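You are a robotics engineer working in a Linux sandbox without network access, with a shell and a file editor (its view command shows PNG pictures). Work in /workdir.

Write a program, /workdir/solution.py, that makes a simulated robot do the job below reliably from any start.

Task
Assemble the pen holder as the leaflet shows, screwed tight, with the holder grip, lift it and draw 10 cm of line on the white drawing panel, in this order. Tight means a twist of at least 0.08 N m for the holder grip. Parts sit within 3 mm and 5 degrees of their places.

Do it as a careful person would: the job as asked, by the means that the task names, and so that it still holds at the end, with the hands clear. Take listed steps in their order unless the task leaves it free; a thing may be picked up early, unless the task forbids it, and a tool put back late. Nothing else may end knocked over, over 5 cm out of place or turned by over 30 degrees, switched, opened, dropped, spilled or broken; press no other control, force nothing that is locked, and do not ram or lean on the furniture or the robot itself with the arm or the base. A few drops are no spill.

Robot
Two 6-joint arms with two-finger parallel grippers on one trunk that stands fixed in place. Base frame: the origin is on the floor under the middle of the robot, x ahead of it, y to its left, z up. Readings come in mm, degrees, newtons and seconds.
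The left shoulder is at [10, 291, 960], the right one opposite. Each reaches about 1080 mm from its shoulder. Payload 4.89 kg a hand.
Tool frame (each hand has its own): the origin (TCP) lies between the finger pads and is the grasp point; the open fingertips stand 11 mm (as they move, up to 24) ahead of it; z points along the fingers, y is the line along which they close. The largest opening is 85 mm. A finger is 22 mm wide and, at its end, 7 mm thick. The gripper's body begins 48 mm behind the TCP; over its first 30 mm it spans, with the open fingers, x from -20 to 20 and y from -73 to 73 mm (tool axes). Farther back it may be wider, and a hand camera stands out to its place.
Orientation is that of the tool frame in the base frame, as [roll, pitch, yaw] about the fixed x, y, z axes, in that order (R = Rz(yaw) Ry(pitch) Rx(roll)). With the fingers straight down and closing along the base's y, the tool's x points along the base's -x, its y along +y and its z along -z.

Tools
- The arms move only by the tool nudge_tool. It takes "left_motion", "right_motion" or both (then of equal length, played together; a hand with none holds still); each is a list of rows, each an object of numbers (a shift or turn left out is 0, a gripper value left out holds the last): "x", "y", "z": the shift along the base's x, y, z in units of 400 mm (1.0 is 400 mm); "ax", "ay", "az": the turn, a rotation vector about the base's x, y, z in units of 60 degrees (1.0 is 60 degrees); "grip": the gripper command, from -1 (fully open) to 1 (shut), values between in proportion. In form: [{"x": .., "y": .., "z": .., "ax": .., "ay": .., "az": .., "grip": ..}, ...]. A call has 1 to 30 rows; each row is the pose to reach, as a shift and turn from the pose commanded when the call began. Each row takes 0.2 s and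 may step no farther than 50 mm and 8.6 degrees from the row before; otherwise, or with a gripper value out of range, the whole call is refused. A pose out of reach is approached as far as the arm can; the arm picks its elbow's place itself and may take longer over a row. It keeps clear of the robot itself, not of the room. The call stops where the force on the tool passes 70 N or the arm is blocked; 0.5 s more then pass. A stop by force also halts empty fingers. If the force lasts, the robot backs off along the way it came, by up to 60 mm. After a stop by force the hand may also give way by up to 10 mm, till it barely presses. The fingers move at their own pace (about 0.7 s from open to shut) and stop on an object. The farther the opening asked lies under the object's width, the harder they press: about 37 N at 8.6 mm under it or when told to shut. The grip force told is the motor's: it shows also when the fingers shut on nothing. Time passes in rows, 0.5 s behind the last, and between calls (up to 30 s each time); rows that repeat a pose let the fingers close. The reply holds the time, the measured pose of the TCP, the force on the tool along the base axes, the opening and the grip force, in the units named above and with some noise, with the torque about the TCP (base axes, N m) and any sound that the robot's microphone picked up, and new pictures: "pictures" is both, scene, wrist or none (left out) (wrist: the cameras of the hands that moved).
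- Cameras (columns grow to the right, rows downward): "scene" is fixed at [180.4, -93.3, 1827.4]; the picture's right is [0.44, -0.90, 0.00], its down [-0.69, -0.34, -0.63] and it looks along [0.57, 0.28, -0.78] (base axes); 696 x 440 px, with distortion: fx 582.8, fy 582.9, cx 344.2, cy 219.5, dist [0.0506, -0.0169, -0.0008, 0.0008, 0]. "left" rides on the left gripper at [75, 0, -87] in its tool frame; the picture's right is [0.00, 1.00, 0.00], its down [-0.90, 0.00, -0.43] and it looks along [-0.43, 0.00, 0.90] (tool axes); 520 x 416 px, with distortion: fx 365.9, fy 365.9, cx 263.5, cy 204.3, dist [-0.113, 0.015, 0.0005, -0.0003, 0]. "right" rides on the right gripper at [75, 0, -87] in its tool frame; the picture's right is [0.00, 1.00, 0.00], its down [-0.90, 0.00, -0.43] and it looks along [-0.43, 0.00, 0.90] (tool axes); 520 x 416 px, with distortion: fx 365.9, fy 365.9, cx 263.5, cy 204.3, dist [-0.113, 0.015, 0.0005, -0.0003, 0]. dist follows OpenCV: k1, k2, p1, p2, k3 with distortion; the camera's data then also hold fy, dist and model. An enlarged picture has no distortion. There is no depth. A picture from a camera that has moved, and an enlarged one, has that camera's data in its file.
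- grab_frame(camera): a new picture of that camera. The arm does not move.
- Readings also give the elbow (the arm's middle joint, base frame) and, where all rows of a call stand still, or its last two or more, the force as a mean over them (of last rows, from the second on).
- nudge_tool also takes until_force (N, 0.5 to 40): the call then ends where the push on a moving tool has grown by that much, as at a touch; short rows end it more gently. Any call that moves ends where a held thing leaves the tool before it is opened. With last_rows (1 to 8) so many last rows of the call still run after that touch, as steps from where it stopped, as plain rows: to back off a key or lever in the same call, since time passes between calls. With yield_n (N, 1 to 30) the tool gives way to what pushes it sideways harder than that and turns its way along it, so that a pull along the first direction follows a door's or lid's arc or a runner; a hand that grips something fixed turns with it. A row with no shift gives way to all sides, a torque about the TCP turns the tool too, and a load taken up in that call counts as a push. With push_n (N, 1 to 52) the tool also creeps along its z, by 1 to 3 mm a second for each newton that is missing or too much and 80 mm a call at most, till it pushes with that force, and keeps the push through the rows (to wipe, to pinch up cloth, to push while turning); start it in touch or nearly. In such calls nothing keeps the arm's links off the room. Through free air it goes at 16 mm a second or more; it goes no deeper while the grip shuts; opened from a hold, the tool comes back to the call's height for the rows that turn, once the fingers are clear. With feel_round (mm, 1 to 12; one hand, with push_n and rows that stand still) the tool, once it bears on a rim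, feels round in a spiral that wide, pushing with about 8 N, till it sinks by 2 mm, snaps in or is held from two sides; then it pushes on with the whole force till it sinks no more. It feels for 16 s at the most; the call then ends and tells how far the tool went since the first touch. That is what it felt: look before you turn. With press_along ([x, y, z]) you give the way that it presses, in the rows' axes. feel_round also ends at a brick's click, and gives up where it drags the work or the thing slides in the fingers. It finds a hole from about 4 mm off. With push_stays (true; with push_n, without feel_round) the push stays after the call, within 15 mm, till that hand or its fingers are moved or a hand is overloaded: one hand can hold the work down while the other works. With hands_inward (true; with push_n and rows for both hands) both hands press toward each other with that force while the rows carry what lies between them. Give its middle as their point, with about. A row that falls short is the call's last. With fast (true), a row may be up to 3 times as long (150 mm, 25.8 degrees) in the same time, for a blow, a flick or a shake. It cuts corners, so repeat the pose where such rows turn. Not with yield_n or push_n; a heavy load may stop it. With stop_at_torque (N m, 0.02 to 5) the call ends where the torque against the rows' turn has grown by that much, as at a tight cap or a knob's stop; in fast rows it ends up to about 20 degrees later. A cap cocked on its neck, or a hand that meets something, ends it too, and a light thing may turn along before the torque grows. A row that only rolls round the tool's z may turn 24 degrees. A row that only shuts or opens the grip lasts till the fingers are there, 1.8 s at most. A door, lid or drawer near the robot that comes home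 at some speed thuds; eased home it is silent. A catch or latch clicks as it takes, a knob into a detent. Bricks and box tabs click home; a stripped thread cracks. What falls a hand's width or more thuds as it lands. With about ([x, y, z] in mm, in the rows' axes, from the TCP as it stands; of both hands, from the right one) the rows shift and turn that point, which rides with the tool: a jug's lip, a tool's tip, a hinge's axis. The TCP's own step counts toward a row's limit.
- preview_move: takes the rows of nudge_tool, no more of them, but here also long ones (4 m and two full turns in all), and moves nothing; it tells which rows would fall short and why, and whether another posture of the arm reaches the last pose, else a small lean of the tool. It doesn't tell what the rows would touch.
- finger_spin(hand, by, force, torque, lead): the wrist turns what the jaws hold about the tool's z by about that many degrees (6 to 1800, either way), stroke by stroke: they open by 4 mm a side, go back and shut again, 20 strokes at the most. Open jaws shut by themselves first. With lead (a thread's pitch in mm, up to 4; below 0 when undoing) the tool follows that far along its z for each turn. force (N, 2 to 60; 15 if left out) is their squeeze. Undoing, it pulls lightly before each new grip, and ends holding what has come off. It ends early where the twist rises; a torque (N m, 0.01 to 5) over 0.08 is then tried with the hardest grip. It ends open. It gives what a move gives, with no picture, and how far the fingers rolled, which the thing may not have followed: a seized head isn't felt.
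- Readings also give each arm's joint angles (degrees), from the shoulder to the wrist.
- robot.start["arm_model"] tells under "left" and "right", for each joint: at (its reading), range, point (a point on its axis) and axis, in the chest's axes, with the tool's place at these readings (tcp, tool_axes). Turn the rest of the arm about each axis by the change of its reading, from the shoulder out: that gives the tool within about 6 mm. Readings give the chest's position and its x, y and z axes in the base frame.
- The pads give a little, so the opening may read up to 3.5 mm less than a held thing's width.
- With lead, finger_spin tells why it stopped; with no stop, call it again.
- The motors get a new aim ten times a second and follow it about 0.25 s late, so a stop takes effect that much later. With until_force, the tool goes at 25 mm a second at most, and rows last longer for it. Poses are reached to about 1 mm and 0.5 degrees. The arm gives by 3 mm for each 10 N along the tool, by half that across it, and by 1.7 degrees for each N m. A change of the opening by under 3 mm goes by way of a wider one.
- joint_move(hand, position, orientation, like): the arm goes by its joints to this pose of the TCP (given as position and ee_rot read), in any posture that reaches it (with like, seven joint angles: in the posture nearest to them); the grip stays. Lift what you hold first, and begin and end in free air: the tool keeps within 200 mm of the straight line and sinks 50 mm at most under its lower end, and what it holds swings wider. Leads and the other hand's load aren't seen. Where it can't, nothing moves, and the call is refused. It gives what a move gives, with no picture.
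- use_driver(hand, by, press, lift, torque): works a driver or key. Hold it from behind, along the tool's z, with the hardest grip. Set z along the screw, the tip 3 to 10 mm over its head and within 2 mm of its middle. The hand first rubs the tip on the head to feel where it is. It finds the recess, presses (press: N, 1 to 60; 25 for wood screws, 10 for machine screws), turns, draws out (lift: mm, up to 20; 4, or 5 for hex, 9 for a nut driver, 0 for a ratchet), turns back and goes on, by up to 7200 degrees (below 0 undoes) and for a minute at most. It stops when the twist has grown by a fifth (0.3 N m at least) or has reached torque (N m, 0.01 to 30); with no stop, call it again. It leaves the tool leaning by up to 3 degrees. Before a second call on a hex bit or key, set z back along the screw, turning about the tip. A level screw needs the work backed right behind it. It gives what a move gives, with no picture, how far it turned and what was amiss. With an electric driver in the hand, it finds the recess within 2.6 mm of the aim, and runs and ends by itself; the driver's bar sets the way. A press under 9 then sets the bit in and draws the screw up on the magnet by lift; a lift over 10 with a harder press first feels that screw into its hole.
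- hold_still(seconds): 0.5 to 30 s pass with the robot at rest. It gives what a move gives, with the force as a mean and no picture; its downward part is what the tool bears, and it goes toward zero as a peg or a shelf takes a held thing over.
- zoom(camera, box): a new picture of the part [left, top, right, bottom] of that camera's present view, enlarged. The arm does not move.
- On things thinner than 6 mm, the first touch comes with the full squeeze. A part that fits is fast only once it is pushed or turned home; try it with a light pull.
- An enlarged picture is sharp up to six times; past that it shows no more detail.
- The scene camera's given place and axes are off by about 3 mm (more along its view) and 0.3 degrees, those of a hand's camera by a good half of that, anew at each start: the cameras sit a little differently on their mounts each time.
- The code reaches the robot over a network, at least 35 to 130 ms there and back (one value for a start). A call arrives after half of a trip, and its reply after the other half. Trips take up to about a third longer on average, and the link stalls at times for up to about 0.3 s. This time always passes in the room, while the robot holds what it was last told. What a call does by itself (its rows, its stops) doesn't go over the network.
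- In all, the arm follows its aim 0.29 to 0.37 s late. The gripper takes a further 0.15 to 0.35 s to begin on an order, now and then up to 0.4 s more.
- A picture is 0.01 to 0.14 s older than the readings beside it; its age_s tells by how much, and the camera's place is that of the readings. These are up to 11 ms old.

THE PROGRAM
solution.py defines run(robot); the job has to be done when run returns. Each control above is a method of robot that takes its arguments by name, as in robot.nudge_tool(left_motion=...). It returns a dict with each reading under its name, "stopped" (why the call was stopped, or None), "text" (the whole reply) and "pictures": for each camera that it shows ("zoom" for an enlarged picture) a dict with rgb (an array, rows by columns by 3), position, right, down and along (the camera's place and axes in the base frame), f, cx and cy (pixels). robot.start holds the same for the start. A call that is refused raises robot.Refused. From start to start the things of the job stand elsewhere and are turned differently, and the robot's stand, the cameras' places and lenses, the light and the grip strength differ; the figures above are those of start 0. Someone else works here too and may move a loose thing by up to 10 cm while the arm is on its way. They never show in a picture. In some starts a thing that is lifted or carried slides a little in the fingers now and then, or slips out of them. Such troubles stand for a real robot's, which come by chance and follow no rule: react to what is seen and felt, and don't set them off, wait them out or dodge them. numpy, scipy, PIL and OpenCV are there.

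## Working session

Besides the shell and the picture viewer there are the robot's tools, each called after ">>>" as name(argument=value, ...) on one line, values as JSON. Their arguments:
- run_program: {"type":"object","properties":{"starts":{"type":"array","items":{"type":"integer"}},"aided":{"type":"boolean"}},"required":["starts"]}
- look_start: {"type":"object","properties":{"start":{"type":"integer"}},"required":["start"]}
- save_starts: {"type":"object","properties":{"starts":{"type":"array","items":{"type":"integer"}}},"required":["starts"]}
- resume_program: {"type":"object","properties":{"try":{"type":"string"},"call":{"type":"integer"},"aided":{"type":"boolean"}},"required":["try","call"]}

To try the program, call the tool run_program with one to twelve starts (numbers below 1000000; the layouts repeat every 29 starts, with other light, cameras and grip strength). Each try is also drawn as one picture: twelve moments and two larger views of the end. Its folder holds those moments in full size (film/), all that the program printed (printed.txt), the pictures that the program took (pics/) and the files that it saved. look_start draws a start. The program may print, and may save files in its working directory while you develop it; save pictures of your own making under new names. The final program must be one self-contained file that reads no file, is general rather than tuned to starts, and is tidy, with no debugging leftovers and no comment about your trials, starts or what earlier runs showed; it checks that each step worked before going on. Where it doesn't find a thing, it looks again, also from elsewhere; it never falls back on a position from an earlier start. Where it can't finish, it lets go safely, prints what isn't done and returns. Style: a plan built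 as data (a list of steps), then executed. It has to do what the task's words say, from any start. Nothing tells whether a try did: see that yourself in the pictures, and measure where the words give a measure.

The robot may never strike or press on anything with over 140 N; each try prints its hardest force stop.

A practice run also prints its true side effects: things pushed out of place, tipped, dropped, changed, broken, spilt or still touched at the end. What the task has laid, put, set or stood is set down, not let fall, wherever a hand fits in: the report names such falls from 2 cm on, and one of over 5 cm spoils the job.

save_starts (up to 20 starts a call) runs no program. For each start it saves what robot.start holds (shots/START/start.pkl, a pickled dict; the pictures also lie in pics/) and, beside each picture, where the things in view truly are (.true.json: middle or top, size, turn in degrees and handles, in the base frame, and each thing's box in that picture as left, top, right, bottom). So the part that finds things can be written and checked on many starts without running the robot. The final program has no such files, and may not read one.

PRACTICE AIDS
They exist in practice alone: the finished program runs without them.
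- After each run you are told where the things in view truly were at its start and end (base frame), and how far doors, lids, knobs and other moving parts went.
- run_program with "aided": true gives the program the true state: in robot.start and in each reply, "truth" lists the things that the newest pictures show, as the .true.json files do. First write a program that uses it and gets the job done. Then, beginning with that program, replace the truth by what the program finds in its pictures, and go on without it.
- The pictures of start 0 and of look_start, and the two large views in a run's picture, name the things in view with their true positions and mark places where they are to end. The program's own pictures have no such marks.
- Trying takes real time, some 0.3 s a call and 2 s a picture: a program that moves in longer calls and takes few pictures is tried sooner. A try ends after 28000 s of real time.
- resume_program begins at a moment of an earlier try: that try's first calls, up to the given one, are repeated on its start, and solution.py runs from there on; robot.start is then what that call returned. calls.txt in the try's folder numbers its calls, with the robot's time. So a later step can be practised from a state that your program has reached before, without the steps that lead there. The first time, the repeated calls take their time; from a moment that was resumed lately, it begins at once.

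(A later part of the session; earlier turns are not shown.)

>>> run_program(starts=[110,111,112,113,114,115,116,117,118,119,120,104], aided=true)

```text
start 110: the program ran to its end; ended at 573 s after 256 calls; force stops 0; side effects: none; picture: runs/037_start110/film.png
truly, at the start (base frame, mm): felt refill middle [884.0, -50.0, 955.0], turned -91.0 degrees; spacer middle [883.0, -114.0, 910.0], turned -91.0 degrees; brass weight middle [854.0, -126.0, 914.0], turned 86.0 degrees; holder grip middle [831.0, -54.0, 917.0], turned -54.0 degrees; white drawing panel middle [848.0, 317.0, 884.0], turned -90.0 degrees; ruler middle [722.0, -328.0, 882.0], turned -88.0 degrees
truly, at the end (base frame, mm): felt refill middle [790.0, 80.0, 951.0], turned -79.0 degrees; spacer middle [790.0, 80.0, 1009.0], turned -66.0 degrees; brass weight middle [790.0, 80.0, 1029.0], turned 120.0 degrees; holder grip middle [790.0, 80.0, 1039.0], turned 45.0 degrees; white drawing panel middle [848.0, 317.0, 884.0], turned -90.0 degrees
truly, parts that move: wavy front clamp lever turns from 0 (shut) to 90 (open) degrees: -0 at the start, -0 to -0 on the way, -0 at the end; main switch turns from 0 (shut) to 90 (open) degrees: 90 at the start, 90 to 90 on the way, 90 at the end; wavy rear clamp lever turns from 0 (shut) to 90 (open) degrees: -0 at the start, -0 to -0 on the way, -0 at the end; wand switch slides from 0 (shut) to 8 (open) mm: 0 at the start, 0 to 0 on the way, 0 at the end; spiral front clamp lever turns from 0 (shut) to 90 (open) degrees: -0 at the start, -0 to -0 on the way, -0 at the end
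Mishap: the fingers did not get hold of the grip.
The grip holds a twist of 0.25 N m.
The line measures 125 mm.
All done.

start 111: the program ran to its end; ended at 503 s after 250 calls; force stops 0; side effects: none; picture: runs/037_start111/film.png
truly, at the start (base frame, mm): felt refill middle [841.0, -19.0, 955.0], turned -77.0 degrees; spacer middle [797.0, -44.0, 910.0], turned 141.0 degrees; brass weight middle [748.0, -13.0, 914.0], turned 45.0 degrees; holder grip middle [793.0, -96.0, 914.0], turned -77.0 degrees; white drawing panel middle [898.0, 367.0, 884.0], turned -90.0 degrees; emergency stop middle [440.0, -320.0, 785.0], slid to 0.0 (shut 0.0, open 8.0); reset button middle [459.0, -210.0, 785.0], slid to -0.0 (shut 0.0, open 4.0); ruler middle [772.0, -278.0, 882.0], turned -88.0 degrees
truly, at the end (base frame, mm): felt refill middle [840.0, 130.0, 951.0], turned -45.0 degrees; spacer middle [840.0, 130.0, 1009.0], turned -150.0 degrees; brass weight middle [840.0, 130.0, 1029.0], turned 57.0 degrees; holder grip middle [840.0, 130.0, 1039.0], turned -44.0 degrees; white drawing panel middle [898.0, 367.0, 884.0], turned -90.0 degrees
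truly, parts that move: emergency stop slides from 0 (shut) to 8 (open) mm: 0 at the start, 0 to 0 on the way, 0 at the end; reset button slides from 0 (shut) to 4 (open) mm: -0 at the start, -0 to -0 on the way, -0 at the end; wavy front clamp lever turns from 0 (shut) to 90 (open) degrees: -0 at the start, -0 to -0 on the way, -0 at the end; wavy rear clamp lever turns from 0 (shut) to 90 (open) degrees: -0 at the start, -0 to -0 on the way, -0 at the end; main switch turns from 0 (shut) to 90 (open) degrees: 90 at the start, 90 to 90 on the way, 90 at the end; wand switch slides from 0 (shut) to 8 (open) mm: 0 at the start, 0 to 0 on the way, 0 at the end; light knob turns from 0 (shut) to 90 (open) degrees: 90 at the start, 90 to 90 on the way, 90 at the end; spiral front clamp lever turns from 0 (shut) to 90 (open) degrees: -0 at the start, -0 to -0 on the way, -0 at the end
The grip holds a twist of 0.37 N m.
The line measures 125 mm.
All done.

start 112: the program ran to its end; ended at 481 s after 225 calls; force stops 0; side effects: none; picture: runs/037_start112/film.png
truly, at the start (base frame, mm): felt refill middle [834.0, -64.0, 955.0], turned -93.0 degrees; spacer middle [831.0, -128.0, 910.0], turned -93.0 degrees; brass weight middle [792.0, -86.0, 914.0], turned -59.0 degrees; holder grip middle [767.0, -124.0, 914.0], turned -93.0 degrees; white drawing panel middle [848.0, 318.0, 884.0], turned -90.0 degrees; ruler middle [722.0, -328.0, 882.0], turned -88.0 degrees; holder barrel middle [790.0, 80.0, 975.0], turned -90.0 degrees; main switch middle [406.0, 30.0, 785.0], turned to 90.0 degrees (shut 0.0, open 90.0)
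truly, at the end (base frame, mm): felt refill middle [790.0, 80.0, 951.0], turned 101.0 degrees; holder grip middle [790.0, 80.0, 1039.0], turned -46.0 degrees; white drawing panel middle [848.0, 318.0, 884.0], turned -90.0 degrees
truly, parts that move: main switch turns from 0 (shut) to 90 (open) degrees: 90 at the start, 90 to 90 on the way, 90 at the end; wavy front clamp lever turns from 0 (shut) to 90 (open) degrees: -0 at the start, -0 to -0 on the way, -0 at the end; wavy rear clamp lever turns from 0 (shut) to 90 (open) degrees: -0 at the start, -0 to -0 on the way, -0 at the end; wand switch slides from 0 (shut) to 8 (open) mm: 0 at the start, 0 to 0 on the way, 0 at the end; light knob turns from 0 (shut) to 90 (open) degrees: 90 at the start, 90 to 90 on the way, 90 at the end; spiral front clamp lever turns from 0 (shut) to 90 (open) degrees: -0 at the start, -0 to -0 on the way, -0 at the end
The grip holds a twist of 0.32 N m.
The line measures 125 mm.
All done.

start 113: the program ran to its end; ended at 496 s after 240 calls; force stops 0; side effects: none; picture: runs/037_start113/film.png
truly, at the start (base frame, mm): felt refill middle [776.0, 3.0, 955.0], turned -90.0 degrees; spacer middle [776.0, -61.0, 910.0], turned -90.0 degrees; brass weight middle [743.0, 14.0, 914.0], turned -31.0 degrees; holder grip middle [695.0, -47.0, 914.0], turned -120.0 degrees; white drawing panel middle [848.0, 368.0, 884.0], turned -90.0 degrees
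truly, at the end (base frame, mm): felt refill middle [790.0, 130.0, 951.0], turned -56.0 degrees; brass weight middle [790.0, 130.0, 1029.0], turned -31.0 degrees; holder grip middle [790.0, 130.0, 1039.0], turned -43.0 degrees; white drawing panel middle [848.0, 368.0, 884.0], turned -90.0 degrees
truly, parts that move: wavy front clamp lever turns from 0 (shut) to 90 (open) degrees: -0 at the start, -0 to -0 on the way, -0 at the end; main switch turns from 0 (shut) to 90 (open) degrees: 90 at the start, 90 to 90 on the way, 90 at the end; wavy rear clamp lever turns from 0 (shut) to 90 (open) degrees: -0 at the start, -0 to -0 on the way, -0 at the end; wand switch slides from 0 (shut) to 8 (open) mm: 0 at the start, 0 to 0 on the way, 0 at the end; light knob turns from 0 (shut) to 90 (open) degrees: 90 at the start, 90 to 90 on the way, 90 at the end; emergency stop slides from 0 (shut) to 8 (open) mm: 0 at the start, 0 to 0 on the way, 0 at the end; spiral front clamp lever turns from 0 (shut) to 90 (open) degrees: -0 at the start, -0 to -0 on the way, -0 at the end
The grip holds a twist of 0.34 N m.
Mishap: the holder has slipped out of the fingers.
The line measures 125 mm.
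All done.

start 114: the program ran to its end; ended at 534 s after 230 calls; force stops 0; side effects: none; picture: runs/037_start114/film.png
truly, at the start (base frame, mm): felt refill middle [759.0, -16.0, 955.0], turned -76.0 degrees; spacer middle [774.0, -78.0, 910.0], turned -76.0 degrees; brass weight middle [697.0, -59.0, 908.0], turned 13.0 degrees; holder grip middle [712.0, -94.0, 914.0], turned -76.0 degrees; white drawing panel middle [798.0, 367.0, 884.0], turned -90.0 degrees; ruler middle [672.0, -278.0, 882.0], turned -88.0 degrees; holder barrel middle [740.0, 130.0, 975.0], turned -90.0 degrees; pen cap middle [730.0, -173.0, 893.0], turned -70.0 degrees
truly, at the end (base frame, mm): holder grip middle [740.0, 130.0, 1039.0], turned 49.0 degrees; white drawing panel middle [798.0, 367.0, 884.0], turned -90.0 degrees
truly, parts that move: wavy front clamp lever turns from 0 (shut) to 90 (open) degrees: -0 at the start, -0 to -0 on the way, -0 at the end; main switch turns from 0 (shut) to 90 (open) degrees: 90 at the start, 90 to 90 on the way, 90 at the end; wand switch slides from 0 (shut) to 8 (open) mm: 0 at the start, 0 to 0 on the way, 0 at the end; light knob turns from 0 (shut) to 90 (open) degrees: 90 at the start, 90 to 90 on the way, 90 at the end; wavy rear clamp lever turns from 0 (shut) to 90 (open) degrees: -0 at the start, -0 to -0 on the way, -0 at the end; spiral front clamp lever turns from 0 (shut) to 90 (open) degrees: -0 at the start, -0 to -0 on the way, -0 at the end
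The grip holds a twist of 0.23 N m.
The line measures 125 mm.
All done.

start 115: the program ran to its end; ended at 430 s after 226 calls; force stops 0; side effects: none; picture: runs/037_start115/film.png
truly, at the start (base frame, mm): felt refill middle [657.0, -160.0, 955.0], turned -110.0 degrees; spacer middle [635.0, -220.0, 910.0], turned -110.0 degrees; brass weight middle [618.0, -167.0, 914.0], turned -51.0 degrees; holder grip middle [575.0, -198.0, 914.0], turned -110.0 degrees; white drawing panel middle [748.0, 218.0, 884.0], turned -90.0 degrees; holder barrel middle [690.0, -20.0, 975.0], turned -90.0 degrees
truly, at the end (base frame, mm): spacer middle [690.0, -20.0, 1009.0], turned -106.0 degrees; brass weight middle [690.0, -20.0, 1029.0], turned -28.0 degrees; holder grip middle [690.0, -20.0, 1039.0], turned -138.0 degrees; white drawing panel middle [748.0, 218.0, 884.0], turned -90.0 degrees; wavy contour stand middle [669.0, 446.0, 1019.0], turned -135.0 degrees; wavy front clamp lever middle [640.0, 415.0, 894.0], turned to -0.0 degrees (shut 0.0, open 90.0); pen holder parts board middle [616.0, -179.0, 912.0], turned -110.0 degrees
truly, parts that move: wavy front clamp lever turns from 0 (shut) to 90 (open) degrees: -0 at the start, -0 to -0 on the way, -0 at the end; wavy rear clamp lever turns from 0 (shut) to 90 (open) degrees: -0 at the start, -0 to -0 on the way, -0 at the end; wand switch slides from 0 (shut) to 8 (open) mm: 0 at the start, 0 to 0 on the way, 0 at the end; emergency stop slides from 0 (shut) to 8 (open) mm: 0 at the start, 0 to 0 on the way, 0 at the end; spiral front clamp lever turns from 0 (shut) to 90 (open) degrees: -0 at the start, -0 to -0 on the way, -0 at the end
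The grip holds a twist of 0.37 N m.
The line measures 123 mm.
All done.

start 116: the program ran to its end; ended at 489 s after 225 calls; force stops 0; side effects: none; picture: runs/037_start116/film.png
truly, at the start (base frame, mm): felt refill middle [784.0, 6.0, 955.0], turned -89.0 degrees; spacer middle [727.0, -12.0, 910.0], turned 21.0 degrees; brass weight middle [700.0, -20.0, 914.0], turned -95.0 degrees; holder grip middle [721.0, -59.0, 914.0], turned -89.0 degrees; white drawing panel middle [848.0, 417.0, 884.0], turned -90.0 degrees
truly, at the end (base frame, mm): felt refill middle [790.0, 180.0, 951.0], turned -56.0 degrees; holder grip middle [790.0, 180.0, 1039.0], turned -41.0 degrees; white drawing panel middle [848.0, 417.0, 884.0], turned -90.0 degrees
truly, parts that move: wavy front clamp lever turns from 0 (shut) to 90 (open) degrees: -0 at the start, -0 to -0 on the way, -0 at the end; main switch turns from 0 (shut) to 90 (open) degrees: 90 at the start, 90 to 90 on the way, 90 at the end; wand switch slides from 0 (shut) to 8 (open) mm: 0 at the start, 0 to 0 on the way, 0 at the end; light knob turns from 0 (shut) to 90 (open) degrees: 90 at the start, 90 to 90 on the way, 90 at the end; emergency stop slides from 0 (shut) to 8 (open) mm: 0 at the start, 0 to 0 on the way, 0 at the end; wavy rear clamp lever turns from 0 (shut) to 90 (open) degrees: -0 at the start, -0 to -0 on the way, -0 at the end; spiral front clamp lever turns from 0 (shut) to 90 (open) degrees: -0 at the start, -0 to -0 on the way, -0 at the end
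The grip holds a twist of 0.31 N m.
The line measures 124 mm.
All done.

start 117: the program ran to its end; ended at 487 s after 251 calls; force stops 0; side effects: none; picture: runs/037_start117/film.png
truly, at the start (base frame, mm): felt refill middle [868.0, -164.0, 955.0], turned -90.0 degrees; spacer middle [868.0, -228.0, 910.0], turned -90.0 degrees; brass weight middle [787.0, -146.0, 914.0], turned 144.0 degrees; holder grip middle [804.0, -228.0, 914.0], turned -90.0 degrees; white drawing panel middle [848.0, 218.0, 884.0], turned -90.0 degrees
truly, at the end (base frame, mm): felt refill middle [790.0, -20.0, 951.0], turned -79.0 degrees; brass weight middle [790.0, -20.0, 1029.0], turned 159.0 degrees; holder grip middle [790.0, -20.0, 1039.0], turned 38.0 degrees; white drawing panel middle [848.0, 218.0, 884.0], turned -90.0 degrees
truly, parts that move: wavy front clamp lever turns from 0 (shut) to 90 (open) degrees: -0 at the start, -0 to -0 on the way, -0 at the end; wavy rear clamp lever turns from 0 (shut) to 90 (open) degrees: -0 at the start, -0 to -0 on the way, -0 at the end; spiral front clamp lever turns from 0 (shut) to 90 (open) degrees: -0 at the start, -0 to -0 on the way, -0 at the end; wand switch slides from 0 (shut) to 8 (open) mm: 0 at the start, 0 to 0 on the way, 0 at the end; light knob turns from 0 (shut) to 90 (open) degrees: 90 at the start, 90 to 90 on the way, 90 at the end; main switch turns from 0 (shut) to 90 (open) degrees: 90 at the start, 90 to 90 on the way, 90 at the end; spiral rear clamp lever turns from 0 (shut) to 90 (open) degrees: -0 at the start, -0 to -0 on the way, -0 at the end
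The grip holds a twist of 0.22 N m.
The line measures 123 mm.
All done.

start 118: the program ran to its end; ended at 487 s after 243 calls; force stops 0; side effects: none; picture: runs/037_start118/film.png
truly, at the start (base frame, mm): felt refill middle [745.0, -142.0, 955.0], turned -100.0 degrees; spacer middle [734.0, -205.0, 910.0], turned -100.0 degrees; brass weight middle [666.0, -160.0, 914.0], turned 173.0 degrees; holder grip middle [671.0, -194.0, 914.0], turned -100.0 degrees; white drawing panel middle [798.0, 267.0, 884.0], turned -90.0 degrees; ruler middle [672.0, -378.0, 882.0], turned -88.0 degrees; pen cap middle [730.0, -273.0, 893.0], turned -70.0 degrees; holder barrel middle [740.0, 30.0, 975.0], turned -90.0 degrees; pen holder parts board middle [708.0, -168.0, 912.0], turned -100.0 degrees; circle stencil middle [742.0, -405.0, 881.0], turned -78.0 degrees; wand switch middle [818.0, -427.0, 903.0], slid to 0.0 (shut 0.0, open 8.0); assembly stand middle [740.0, 30.0, 917.0], turned -90.0 degrees; loop wand middle [818.0, -394.0, 890.0], turned 90.0 degrees
truly, at the end (base frame, mm): spacer middle [739.0, 30.0, 1009.0], turned -55.0 degrees; brass weight middle [739.0, 30.0, 1029.0], turned -15.0 degrees; holder grip middle [740.0, 30.0, 1039.0], turned 43.0 degrees; white drawing panel middle [798.0, 267.0, 884.0], turned -90.0 degrees
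truly, parts that move: wand switch slides from 0 (shut) to 8 (open) mm: 0 at the start, 0 to 0 on the way, 0 at the end; wavy front clamp lever turns from 0 (shut) to 90 (open) degrees: -0 at the start, -0 to -0 on the way, -0 at the end; wavy rear clamp lever turns from 0 (shut) to 90 (open) degrees: -0 at the start, -0 to -0 on the way, -0 at the end; spiral front clamp lever turns from 0 (shut) to 90 (open) degrees: -0 at the start, -0 to -0 on the way, -0 at the end
The grip holds a twist of 0.26 N m.
The line measures 124 mm.
All done.

start 119: the program ran to its end; ended at 548 s after 292 calls; force stops 0; side effects: none; picture: runs/037_start119/film.png
truly, at the start (base frame, mm): felt refill middle [874.0, -100.0, 955.0], turned -128.0 degrees; spacer middle [834.0, -150.0, 910.0], turned -128.0 degrees; brass weight middle [819.0, -24.0, 914.0], turned 0.0 degrees; holder grip middle [758.0, -108.0, 914.0], turned -103.0 degrees; white drawing panel middle [898.0, 317.0, 884.0], turned -90.0 degrees
truly, at the end (base frame, mm): felt refill middle [840.0, 80.0, 951.0], turned -80.0 degrees; brass weight middle [840.0, 80.0, 1029.0], turned 9.0 degrees; holder grip middle [840.0, 80.0, 1039.0], turned -49.0 degrees; white drawing panel middle [898.0, 317.0, 884.0], turned -90.0 degrees
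truly, parts that move: wavy front clamp lever turns from 0 (shut) to 90 (open) degrees: -0 at the start, -0 to -0 on the way, -0 at the end; wavy rear clamp lever turns from 0 (shut) to 90 (open) degrees: -0 at the start, -0 to -0 on the way, -0 at the end; main switch turns from 0 (shut) to 90 (open) degrees: 90 at the start, 90 to 90 on the way, 90 at the end; wand switch slides from 0 (shut) to 8 (open) mm: 0 at the start, 0 to 0 on the way, 0 at the end; reset button slides from 0 (shut) to 4 (open) mm: -0 at the start, -0 to -0 on the way, -0 at the end; light knob turns from 0 (shut) to 90 (open) degrees: 90 at the start, 90 to 90 on the way, 90 at the end; emergency stop slides from 0 (shut) to 8 (open) mm: 0 at the start, 0 to 0 on the way, 0 at the end; spiral front clamp lever turns from 0 (shut) to 90 (open) degrees: -0 at the start, -0 to -0 on the way, -0 at the end
The grip holds a twist of 0.38 N m.
The line measures 124 mm.
All done.

start 120: the program ran to its end; ended at 483 s after 237 calls; force stops 0; side effects: none; picture: runs/037_start120/film.png
truly, at the start (base frame, mm): felt refill middle [807.0, -165.0, 955.0], turned -113.0 degrees; spacer middle [782.0, -224.0, 910.0], turned -113.0 degrees; brass weight middle [751.0, -170.0, 914.0], turned 169.0 degrees; holder grip middle [723.0, -200.0, 914.0], turned -113.0 degrees; white drawing panel middle [798.0, 218.0, 884.0], turned -90.0 degrees; ruler middle [672.0, -428.0, 882.0], turned -88.0 degrees; pen cap middle [730.0, -323.0, 893.0], turned -70.0 degrees
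truly, at the end (base frame, mm): felt refill middle [740.0, -20.0, 951.0], turned -118.0 degrees; holder grip middle [740.0, -20.0, 1039.0], turned -140.0 degrees; white drawing panel middle [798.0, 218.0, 884.0], turned -90.0 degrees
truly, parts that move: wavy front clamp lever turns from 0 (shut) to 90 (open) degrees: -0 at the start, -0 to -0 on the way, -0 at the end; wavy rear clamp lever turns from 0 (shut) to 90 (open) degrees: -0 at the start, -0 to -0 on the way, -0 at the end; spiral front clamp lever turns from 0 (shut) to 90 (open) degrees: -0 at the start, -0 to -0 on the way, -0 at the end; wand switch slides from 0 (shut) to 8 (open) mm: 0 at the start, 0 to 0 on the way, 0 at the end; light knob turns from 0 (shut) to 90 (open) degrees: 90 at the start, 90 to 90 on the way, 90 at the end; main switch turns from 0 (shut) to 90 (open) degrees: 90 at the start, 90 to 90 on the way, 90 at the end; spiral rear clamp lever turns from 0 (shut) to 90 (open) degrees: -0 at the start, -0 to -0 on the way, -0 at the end
The grip holds a twist of 0.41 N m.
The line measures 124 mm.
All done.

start 104: the program ran to its end; ended at 452 s after 223 calls; force stops 0; side effects: none; picture: runs/037_start104/film.png
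truly, at the start (base frame, mm): felt refill middle [643.0, -35.0, 955.0], turned -92.0 degrees; spacer middle [641.0, -99.0, 910.0], turned -92.0 degrees; brass weight middle [630.0, -60.0, 914.0], turned -7.0 degrees; holder grip middle [567.0, -79.0, 917.0], turned -78.0 degrees; white drawing panel middle [748.0, 367.0, 884.0], turned -90.0 degrees; holder barrel middle [690.0, 130.0, 975.0], turned -90.0 degrees; ruler middle [622.0, -278.0, 882.0], turned -88.0 degrees; pen cap middle [680.0, -173.0, 893.0], turned -70.0 degrees; pen holder parts board middle [610.0, -66.0, 912.0], turned -92.0 degrees; circle stencil middle [692.0, -305.0, 881.0], turned -78.0 degrees; assembly stand middle [690.0, 130.0, 917.0], turned -90.0 degrees; wand switch middle [768.0, -327.0, 903.0], slid to 0.0 (shut 0.0, open 8.0); loop wand middle [768.0, -294.0, 890.0], turned 90.0 degrees
truly, at the end (base frame, mm): felt refill middle [690.0, 130.0, 951.0], turned -79.0 degrees; spacer middle [690.0, 130.0, 1009.0], turned -87.0 degrees; brass weight middle [690.0, 130.0, 1029.0], turned 4.0 degrees; holder grip middle [690.0, 130.0, 1039.0], turned -129.0 degrees; white drawing panel middle [748.0, 367.0, 884.0], turned -90.0 degrees; ruler middle [622.0, -278.0, 882.0], turned -88.0 degrees
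truly, parts that move: wand switch slides from 0 (shut) to 8 (open) mm: 0 at the start, 0 to 0 on the way, 0 at the end; wavy front clamp lever turns from 0 (shut) to 90 (open) degrees: -0 at the start, -0 to -0 on the way, -0 at the end; spiral front clamp lever turns from 0 (shut) to 90 (open) degrees: -0 at the start, -0 to -0 on the way, -0 at the end; wavy rear clamp lever turns from 0 (shut) to 90 (open) degrees: -0 at the start, -0 to -0 on the way, -0 at the end
The grip holds a twist of 0.32 N m.
The line measures 125 mm.
All done.
```

```bash
cd /workdir && ls && python3 dev/sum.py 037 | grep -v "follow.*stopped in row" | head -150
```

```text
dev
pics
runs
shots
solution.py
src
start0
037_start104 t 452 calibrate 0.64 sight_mou 0.72 pick_up 0.60 sight_pan 0.87 
     160 hold weight err 3.5
037_start110 t 573 calibrate 0.63 sight_mou 0.76 pick_up 0.58 sight_pan 0.85 
     !258 RAISE the fingers did not get hold of the grip | 474 tighten from 53.48 to 39.98 True rest 0.02 T [-0.04, -0.01, 0.27]
037_start111 t 503 calibrate 0.64 sight_mou 0.71 pick_up 0.57 sight_pan 0.83  | 399 tighten from -33.4 to -48.4 True rest -0.02 T [0.01, 0.0, 0.35]
037_start112 t 481 calibrate 0.63 sight_mou 0.70 pick_up 0.60 sight_pan 0.83  | 380 tighten from 55.48 to 40.48 True rest 0.02 T [0.0, 0.02, 0.34]
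037_start113 t 496 calibrate 0.65 sight_mou 0.74 pick_up 0.65 sight_pan 0.84 
     !395 RAISE the holder has slipped out of the fingers
037_start114 t 534 calibrate 0.66 sight_mou 0.74 pick_up 0.68 sight_pan 0.86  | 414 tighten from 59.36 to 45.86 True rest -0.02 T [-0.03, -0.03, 0.21]
     506   follow left None short by [0.0, -0.3, 21.1] F [-1.6, -1.5, 6.0] T [-0.15, 0.18, 0.03] w 24.8 {'push_n': 8, 'feel_round': 2.5, 'press_along': [0,
037_start115 t 430 calibrate 0.66 sight_mou 0.78 pick_up 0.55 sight_pan 0.88  | 335 tighten from 54.04 to 39.04 True rest -0.02 T [0.03, 0.12, 0.35]
037_start116 t 488 calibrate 0.61 sight_mou 0.68 pick_up 0.51 sight_pan 0.84  | 389 tighten from 59.35 to 44.35 True rest -0.01 T [-0.08, -0.05, 0.3]
037_start117 t 487 calibrate 0.67 sight_mou 0.80 pick_up 0.68 sight_pan 0.85  | 388 tighten from -44.08 to -57.58 True rest 0.03 T [0.01, -0.03, 0.25]
037_start118 t 487 calibrate 0.67 sight_mou 0.74 pick_up 0.52 sight_pan 0.88 
037_start119 t 548 calibrate 0.63 sight_mou 0.75 pick_up 0.67 sight_pan 0.86 
037_start120 t 483 calibrate 0.69 sight_mou 0.78 pick_up 0.59 sight_pan 0.86  | 386 tighten from -39.38 to -54.38 True rest 0.01 T [-0.02, -0.03, 0.42
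```

```bash
cd /workdir && ls runs/037_start110 && grep -n -B25 -A25 "did not get hold" runs/037_start110/log.txt | cut -c1-220 | head -120; cat runs/037_start110/printed.txt | head -30
```

```text
calls.txt
dump.pkl
film
film.png
log.txt
ov_01_confirm.jpg
ov_02_oblique.jpg
ov_03_oblique.jpg
ov_04_pick_up.jpg
ov_05_hold.jpg
ov_06_confirm.jpg
ov_07_oblique.jpg
ov_08_oblique.jpg
ov_09_pick_up.jpg
ov_10_hold.jpg
ov_11_confirm.jpg
ov_12_oblique.jpg
ov_13_oblique.jpg
ov_14_pick_up.jpg
ov_15_hold.jpg
ov_16_confirm.jpg
ov_17_oblique.jpg
ov_18_oblique.jpg
ov_19_pick_up.jpg
ov_20_sight_on_barrel.jpg
ov_21_sight_on_barrel.jpg
ov_22_confirm.jpg
ov_23_oblique.jpg
ov_24_oblique.jpg
ov_25_pick_up.jpg
ov_26_hold.jpg
ov_27_sight_on_barrel.jpg
ov_28_sight_on_barrel.jpg
ov_29_sight_on_barrel.jpg
ov_30_sight_on_barrel.jpg
ov_31_sight_panel.jpg
ov_32_pick_up.jpg
ov_33_hold.jpg
ov_34_hold.jpg
ov_35_sight_on_barrel.jpg
ov_36_sight_on_barrel.jpg
pics
printed.txt
snap.pkl
solution.py
68-191   fit pick_up e 0.75 c 0.81 moved [0.46, -0.0, 0.0] tilt 0.0
69-199   settled [-0.25, -0.3, 0.19]
70-201   follow right True None short by [0.02, -0.01, -0.23] F [-0.7, 0.2, 0.5] T [0.02, -0.02, -0.02] w 21.3 {'until_force': 6}
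71-202   grip 0 11.5
72-207   fit sight_mouth e 0.83 c 0.42 moved [0.15, -0.18, -0.02] tilt 0.0
73-207   fit sight_mouth e 0.83 c 0.34 moved [-0.1, -0.03, 0.0] tilt 0.0
74-207   fit sight_mouth e 0.77 c 0.29 moved [0.09, 0.07, 0.06] tilt 0.0
75-207 mouth True [789.89, 79.53, 1035.42]
76-207   hold fits [0.64, 0.62, 0.62, 0.62, 0.64, 0.64]
77-207 hold weight foot [790.21, 79.94, 1058.02] centre [790.17, 79.96, 1070.02] tilt 0.23 true ([790.0, 80.0, 1070.0], 0)
78-209   settled [0.07, 0.39, -0.42]
79-211   follow right True None short by [0.03, -0.19, 0.28] F [-0.2, 0.4, -0.8] T [0.02, 0.0, -0.01] w 11.5 {'until_force': 5}
80-221 seated weight (np.float64(0.0), np.float64(0.0), np.float64(0.0)) true ([790.0, 79.0, 1029.0], 0)
81-221 SNAP call 107 step 4
82-233 board [851.88, -81.35, 901.42] 0.71 0.9
83-233 find_part grip [([833.0, -55.0, 915.0], 0, 0.57, 0.84), ([833.0, -55.0, 915.0], 0, 0.57, 0.84)]
84-233   fit confirm e 0.86 c 0.95 moved [-0.14, -0.07, -0.11] tilt 8.48
85-238   fit oblique e 0.86 c 0.95 moved [-0.15, -0.04, -0.11] tilt 8.36
86-238   fit oblique e 0.89 c 0.96 moved [0.06, 0.18, -0.27] tilt 8.36
87-238 located grip [831.4, -54.19, 916.7] axis [0.13, -0.07, 0.99] true ([831.0, -54.0, 917.0], 9)
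88-238 grasp grip right cost 2.76 at [825.97, -61.43, 936.22] z [0.23, 0.32, -0.92] tilt 25.0 True heading 44.38 margin 20.03 open 34.0
89-250   fit pick_up e 0.83 c 0.94 moved [0.01, -0.29, 0.0] tilt 8.36
90-254   settled [0.38, 0.05, 0.48]
91-256   follow right True None short by [0.12, -0.05, -0.16] F [-0.6, -0.6, 0.3] T [0.01, 0.01, 0.0] w 34.6 {'until_force': 6}
92-258   grip 0 0.0
93:258 RAISE the fingers did not get hold of the grip
94-272 park both
95-281   fit sight_on_barrel e 0.57 c 0.02 moved [-0.13, -0.27, 0.03] tilt 4.89
96-281   fit sight_on_barrel e 0.15 c 0.0 moved [0.35, 0.36, 0.0] tilt 4.89
97-281 seated grip None true ([845.0, -118.0, 914.0], 0)
98-294 board [851.82, -81.24, 901.42] 0.73 0.94
99-294 find_part grip [([845.0, -118.0, 914.0], 0, 0.86, 0.88), ([845.0, -118.0, 914.0], 0, 0.86, 0.88), ([849.0, -125.0, 914.0], 0, 0.41, 0.67), ([762.0, 62.0, 908.0], 0, 0.23, 0.31)]
100-294   fit confirm e 0.89 c 0.96 moved [0.02, -0.22, -0.09] tilt 0.0
101-299   fit oblique e 0.89 c 0.96 moved [-0.09, -0.14, -0.12] tilt 0.0
102-299   fit oblique e 0.9 c 0.96 moved [0.28, 0.11, -0.1] tilt 0.0
103-299 located grip [845.28, -117.72, 914.37] axis [0.0, 0.0, 1.0] true ([845.0, -118.0, 914.0], 0)
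104-299 grasp grip right cost 21.38 at [838.17, -105.46, 932.05] z [0.35, -0.61, -0.71] tilt 45.0 True heading 44.38 margin 30.83 open 34.0
105-303   fit pick_up e 0.83 c 0.95 moved [-0.2, -0.13, 0.0] tilt 0.0
106-309   settled [0.35, 0.09, -0.55]
107-311   follow right True None short by [0.0, -0.35, 0.08] F [0.9, -0.3, 0.1] T [-0.02, -0.01, 0.03] w 33.6 {'until_force': 6}
108-312   grip 0 24.9
109-324   fit sight_mouth e 0.79 c 0.54 moved [-0.3, 0.05, 0.92] tilt 0.0
110-324   fit sight_mouth e 0.76 c 0.08 moved [0.08, 0.09, 0.0] tilt 0.0
111-324   fit sight_mouth e 0.78 c 0.85 moved [-0.1, -0.09, -0.02] tilt 0.0
112-324 mouth True [789.66, 79.66, 1036.34]
113-324   hold fits [0.73, 0.74, 0.73, 0.74, 0.73, 0.73]
114-324 hold grip foot [756.99, 49.63, 1047.08] centre [756.92, 49.58, 1059.58] tilt 0.41 true ([757.0, 49.0, 1059.0], 0)
115-332   settled [1.34, 0.16, -0.57]
116-334   follow right True None short by [0.6, -1.17, -1.65] F [0.1, -0.6, 3.4] T [0.05, -0.04, -0.03] w 24.9 {'until_force': 5}
117-341   fit sight_on_barrel e 0.81 c 0.95 moved [-0.01, 0.01, -0.5] tilt 0.12
118-341   fit sight_on_barrel e 0.82 c 0.95 moved [0.73, -0.8, -0.08] tilt 0.12
Mishap: the fingers did not get hold of the grip.
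The grip holds a twist of 0.25 N m.
The line measures 125 mm.
All done.
```

```bash
cd /workdir && wc -l src/*.py && cat src/10_head.py src/90_plan.py src/60_steps.py
```

```text
  120 src/10_head.py
  188 src/15_shapes.py
  165 src/20_arm.py
  171 src/30_vision.py
  129 src/35_find.py
  321 src/40_cell.py
  171 src/50_look.py
  226 src/55_handle.py
   82 src/60_steps.py
   42 src/90_plan.py
 1615 total
"""Assemble the pen holder, screw it tight, draw a line with it and put it back in its stand.

Lengths are in mm and angles in degrees. A pose is a pair (position, rotation matrix).
"""
import contextlib
import itertools
from dataclasses import dataclass, replace

import cv2
import numpy as np
from scipy.spatial.transform import Rotation

UP = np.array([0.0, 0.0, 1.0])

# The gripper and its camera (columns: the picture's right, down and along), in the tool frame.
FULL_OPENING = 85.0
CAMERA_AT = np.array([75.0, 0.0, -87.0])
CAMERA_AXES = np.array([[0.0, -0.9026, -0.4305], [1.0, 0.0, 0.0], [0.0, -0.4305, 0.9026]])
LINK_RADII = np.array([75.0] * 6 + [60, 55, 60, 70, 60, 25])

# Heights over the table.
PANEL_HEIGHT = 5.0
STAND_HEIGHT = 16.0
BOARD_HEIGHT = 22.0
MOUTH_HEIGHT = 156.0

# Grasping: the fingers' tilts from a part's axis, how much wider than the part they open, and the height to look from.
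TILTS = (0, 15, 25, 35, 45, 55, 65, 75, 85)
JAW_ROOM = 9.0
HOVER = 60.0

# Looking: shifts of the hands from their homes, pairs of angles to see a spot from, and how far round it to search.
LOOKOUTS = ((0, 0, 0), (60, 80, 20), (-40, -80, 40))
SIDES = ((12, -10), (-16, 6), (20, 0))
OBLIQUES = ((0, 38), (38, 5), (-38, 5))
SEARCH_REACH = 115.0

# The grip's thread, the twist (N m) that counts as tight, and the line as drawn and as it must at least be measured.
THREAD_PITCH = 1.5
THREAD_LENGTH = 4.7
TIGHT = 0.2
LINE_LENGTH = 125.0
LINE_NEEDED = 105.0

# The materials' ranges of hue and saturation, each as (lowest, highest, softness). Brass glares pale yellow.
COLOURS = {
    "blue": [((208, 238, 10), (0.45, 2, 0.2))],
    "purple": [((255, 300, 10), (0.3, 2, 0.2))],
    "orange": [((18, 37, 6), (0.54, 2, 0.12))],
    "brass": [((32, 62, 5), (0.48, 2, 0.1)), ((41, 62, 4), (0.25, 2, 0.1))],
    "wood": [((23, 42, 6), (0.2, 0.48, 0.1))],
    "white": [((-99, 999, 1), (-1, 0.2, 0.1))],
}
COLOUR_WEIGHT = 0.5


class Failed(Exception):
    """A step could not be done."""


class Mishap(Failed):
    """Something went amiss that a new attempt may put right."""


# ---------------------------------------------------------------- geometry

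def turn(axis, degrees):
    return Rotation.from_euler(axis, degrees, degrees=True).as_matrix()


def unit(v):
    return v / (np.linalg.norm(v, axis=-1, keepdims=True) + 1e-12)


def bearing(v):
    return np.degrees(np.arctan2(v[1], v[0]))


def angle_between(a, b):
    return np.degrees(np.arctan2(np.linalg.norm(np.cross(a, b)), a @ b))


def swing(a, b, share=1.0):
    """The shortest rotation from direction a toward direction b."""
    return Rotation.from_rotvec(unit(np.cross(a, b)) * np.radians(angle_between(a, b)) * share).as_matrix()


def lean(heading, tilt, camera_up=True):
    """Tool orientation: fingers tilted from straight down toward a heading, closing level."""
    return turn("z", heading) @ turn("y", -tilt) @ np.diag([1.0, -1.0, -1.0] if camera_up else [-1.0, 1.0, -1.0])


def compose(a, b):
    return a[0] + a[1] @ b[0], a[1] @ b[1]


def inverse(a):
    return -a[1].T @ a[0], a[1].T


def placed(pose, points):
    return pose[0] + points @ pose[1].T


def raised(pose, height):
    return pose[0] + height * UP, pose[1]


def grid(*axes):
    return np.stack(np.meshgrid(*axes, indexing="ij"), -1).reshape(-1, len(axes))


def ring(radius, height):
    angles = np.arange(12) * np.pi / 6
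    return np.stack([radius * np.cos(angles), radius * np.sin(angles), np.full(12, float(height))], -1)


def fingertip(opening):
    """How far the fingertips stand ahead of the TCP."""
    return float(np.interp(opening, [0, 12, 25, 45, 65, 85], [24.0, 23.8, 23.2, 21.0, 17.2, 11.0]))


# ---------------------------------------------------------------- the plan

PLAN = [
    ("find the barrel and the parts", find_work, ()),
    ("put the refill into the barrel", put_in, (REFILL,)),
    ("put the spacer into the barrel", put_in, (SPACER,)),
    ("put the weight into the barrel", put_in, (WEIGHT,)),
    ("set the grip on the barrel", put_in, (GRIP,)),
    ("screw the grip tight", screw_on, ()),
    ("lift the holder and draw the line", draw_line, ()),
    ("leave the holder in its stand", secure_holder, ()),
    ("take the hands away", clear_hands, ()),
]
ATTEMPTS = 10


def carry_out(cell, action, arguments):
    """Do one step, and begin it again with free hands after a mishap."""
    for attempt in range(ATTEMPTS):
        try:
            free_hands(cell)
            if attempt and cell.barrel:
                cell.park_both()
            return action(cell, attempt, *arguments)
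        except Mishap as mishap:
            print(f"Mishap: {mishap}.")
    raise Failed(f"{ATTEMPTS} attempts failed")


def run(robot):
    cell = Cell(robot)
    for number, (name, action, arguments) in enumerate(PLAN):
        try:
            carry_out(cell, action, arguments)
        except Failed as failure:
            print(f"Stopped: {failure}. Not done: {'; '.join(step[0] for step in PLAN[number:])}.")
            with contextlib.suppress(Failed):
                carry_out(cell, clear_hands, ())
            return
    print("All done.")


# ---------------------------------------------------------------- the steps

def find_work(cell, attempt):
    """Find the barrel and the parts board, and take the place and height of the barrel's mouth from close by."""
    survey(cell)
    if not sight_mouth(cell, cell.peer_in()):
        raise Mishap("the barrel's mouth cannot be made out")


def put_in(cell, attempt, part):
    """Fetch a part and lower it into the barrel, or the grip onto it."""
    pose = sight_on_barrel(cell, part) if attempt else None
    if not seated(cell, part, pose):
        lower_in(cell, take(cell, cell.right, part, [cell.mouth, cell.mouth + 40 * UP], attempt, pose))
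        let_go(cell.right)
        cell.left_at[part.name] = cell.mouth
        pose = sight_on_barrel(cell, part)
        if not seated(cell, part, pose):
            raise Mishap(f"the {part.name} is not in its place")
    cell.waiting, cell.topmost = [other for other in cell.waiting if other is not part], pose


def screw_on(cell, attempt):
    """Screw the grip down till it is tight, and see that it has come home."""
    if attempt:
        put_in(cell, attempt, GRIP)
    tight = turn_grip(cell, cell.topmost)
    cell.holder = sight_on_barrel(cell, HOLDER)
    if not (tight and seated(cell, HOLDER, cell.holder)):
        raise Mishap("the grip does not screw home")


def draw_line(cell, attempt):
    """Lift the holder by its grip, draw a line on clean paper, stand the holder back, and measure the line."""
    arm = cell.left
    pose = find_holder(cell, attempt) if attempt else cell.holder
    if cell.lane is not None and line_is_drawn(cell):
        return
    view = sight_panel(cell)
    start, end = lane = free_lane(cell.panel, view)
    heading = take_holder(cell, pose, [start, end, start + 90 * UP], attempt)
    cell.travel(arm, arm.hold.hand_for(start + 25 * UP, heading))
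    sight_hold(arm, [arm.look(start + 100 * UP, 55)])
    arm.move(arm.hold.hand_for(start + 10 * UP, heading), step=10)
    if arm.move(raised(arm.aim, -25), step=1.0, until_force=2):
        raise Mishap("the tip does not meet the panel")
    touch, cell.lane = raised(arm.pose, 0.5), lane
    arm.move(touch, rest=1)
    arm.move((touch[0] + end - start, touch[1]), step=4.5, rest=1)
    arm.move(raised(arm.aim, 20), step=10)
    stand_holder(cell)
    if not line_is_drawn(cell):
        raise Mishap("the line is too short")


def secure_holder(cell, attempt):
    """See that the holder stands in its stand, and bring it there if it does not."""
    for _ in range(3):
        pose = find_holder(cell, attempt)
        if seated(cell, HOLDER, pose):
            return
        take_holder(cell, pose, [], attempt)
        stand_holder(cell)
    raise Mishap("the holder does not sit right in its stand")


def clear_hands(cell, attempt):
    cell.park_both()


def free_hands(cell):
    """Note what has slipped, put down what is still held, and draw the fingers up, open."""
    for arm in (cell.left, cell.right):
        if arm.hold and not arm.hold.fits(arm.opening):
            cell.left_at[arm.hold.part.name] = placed(arm.load, arm.hold.part.middle)
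            arm.hold = None
        if arm.hold:
            set_down(cell, arm)
        elif arm.opening < FULL_OPENING - 5:
            let_go(arm)
```

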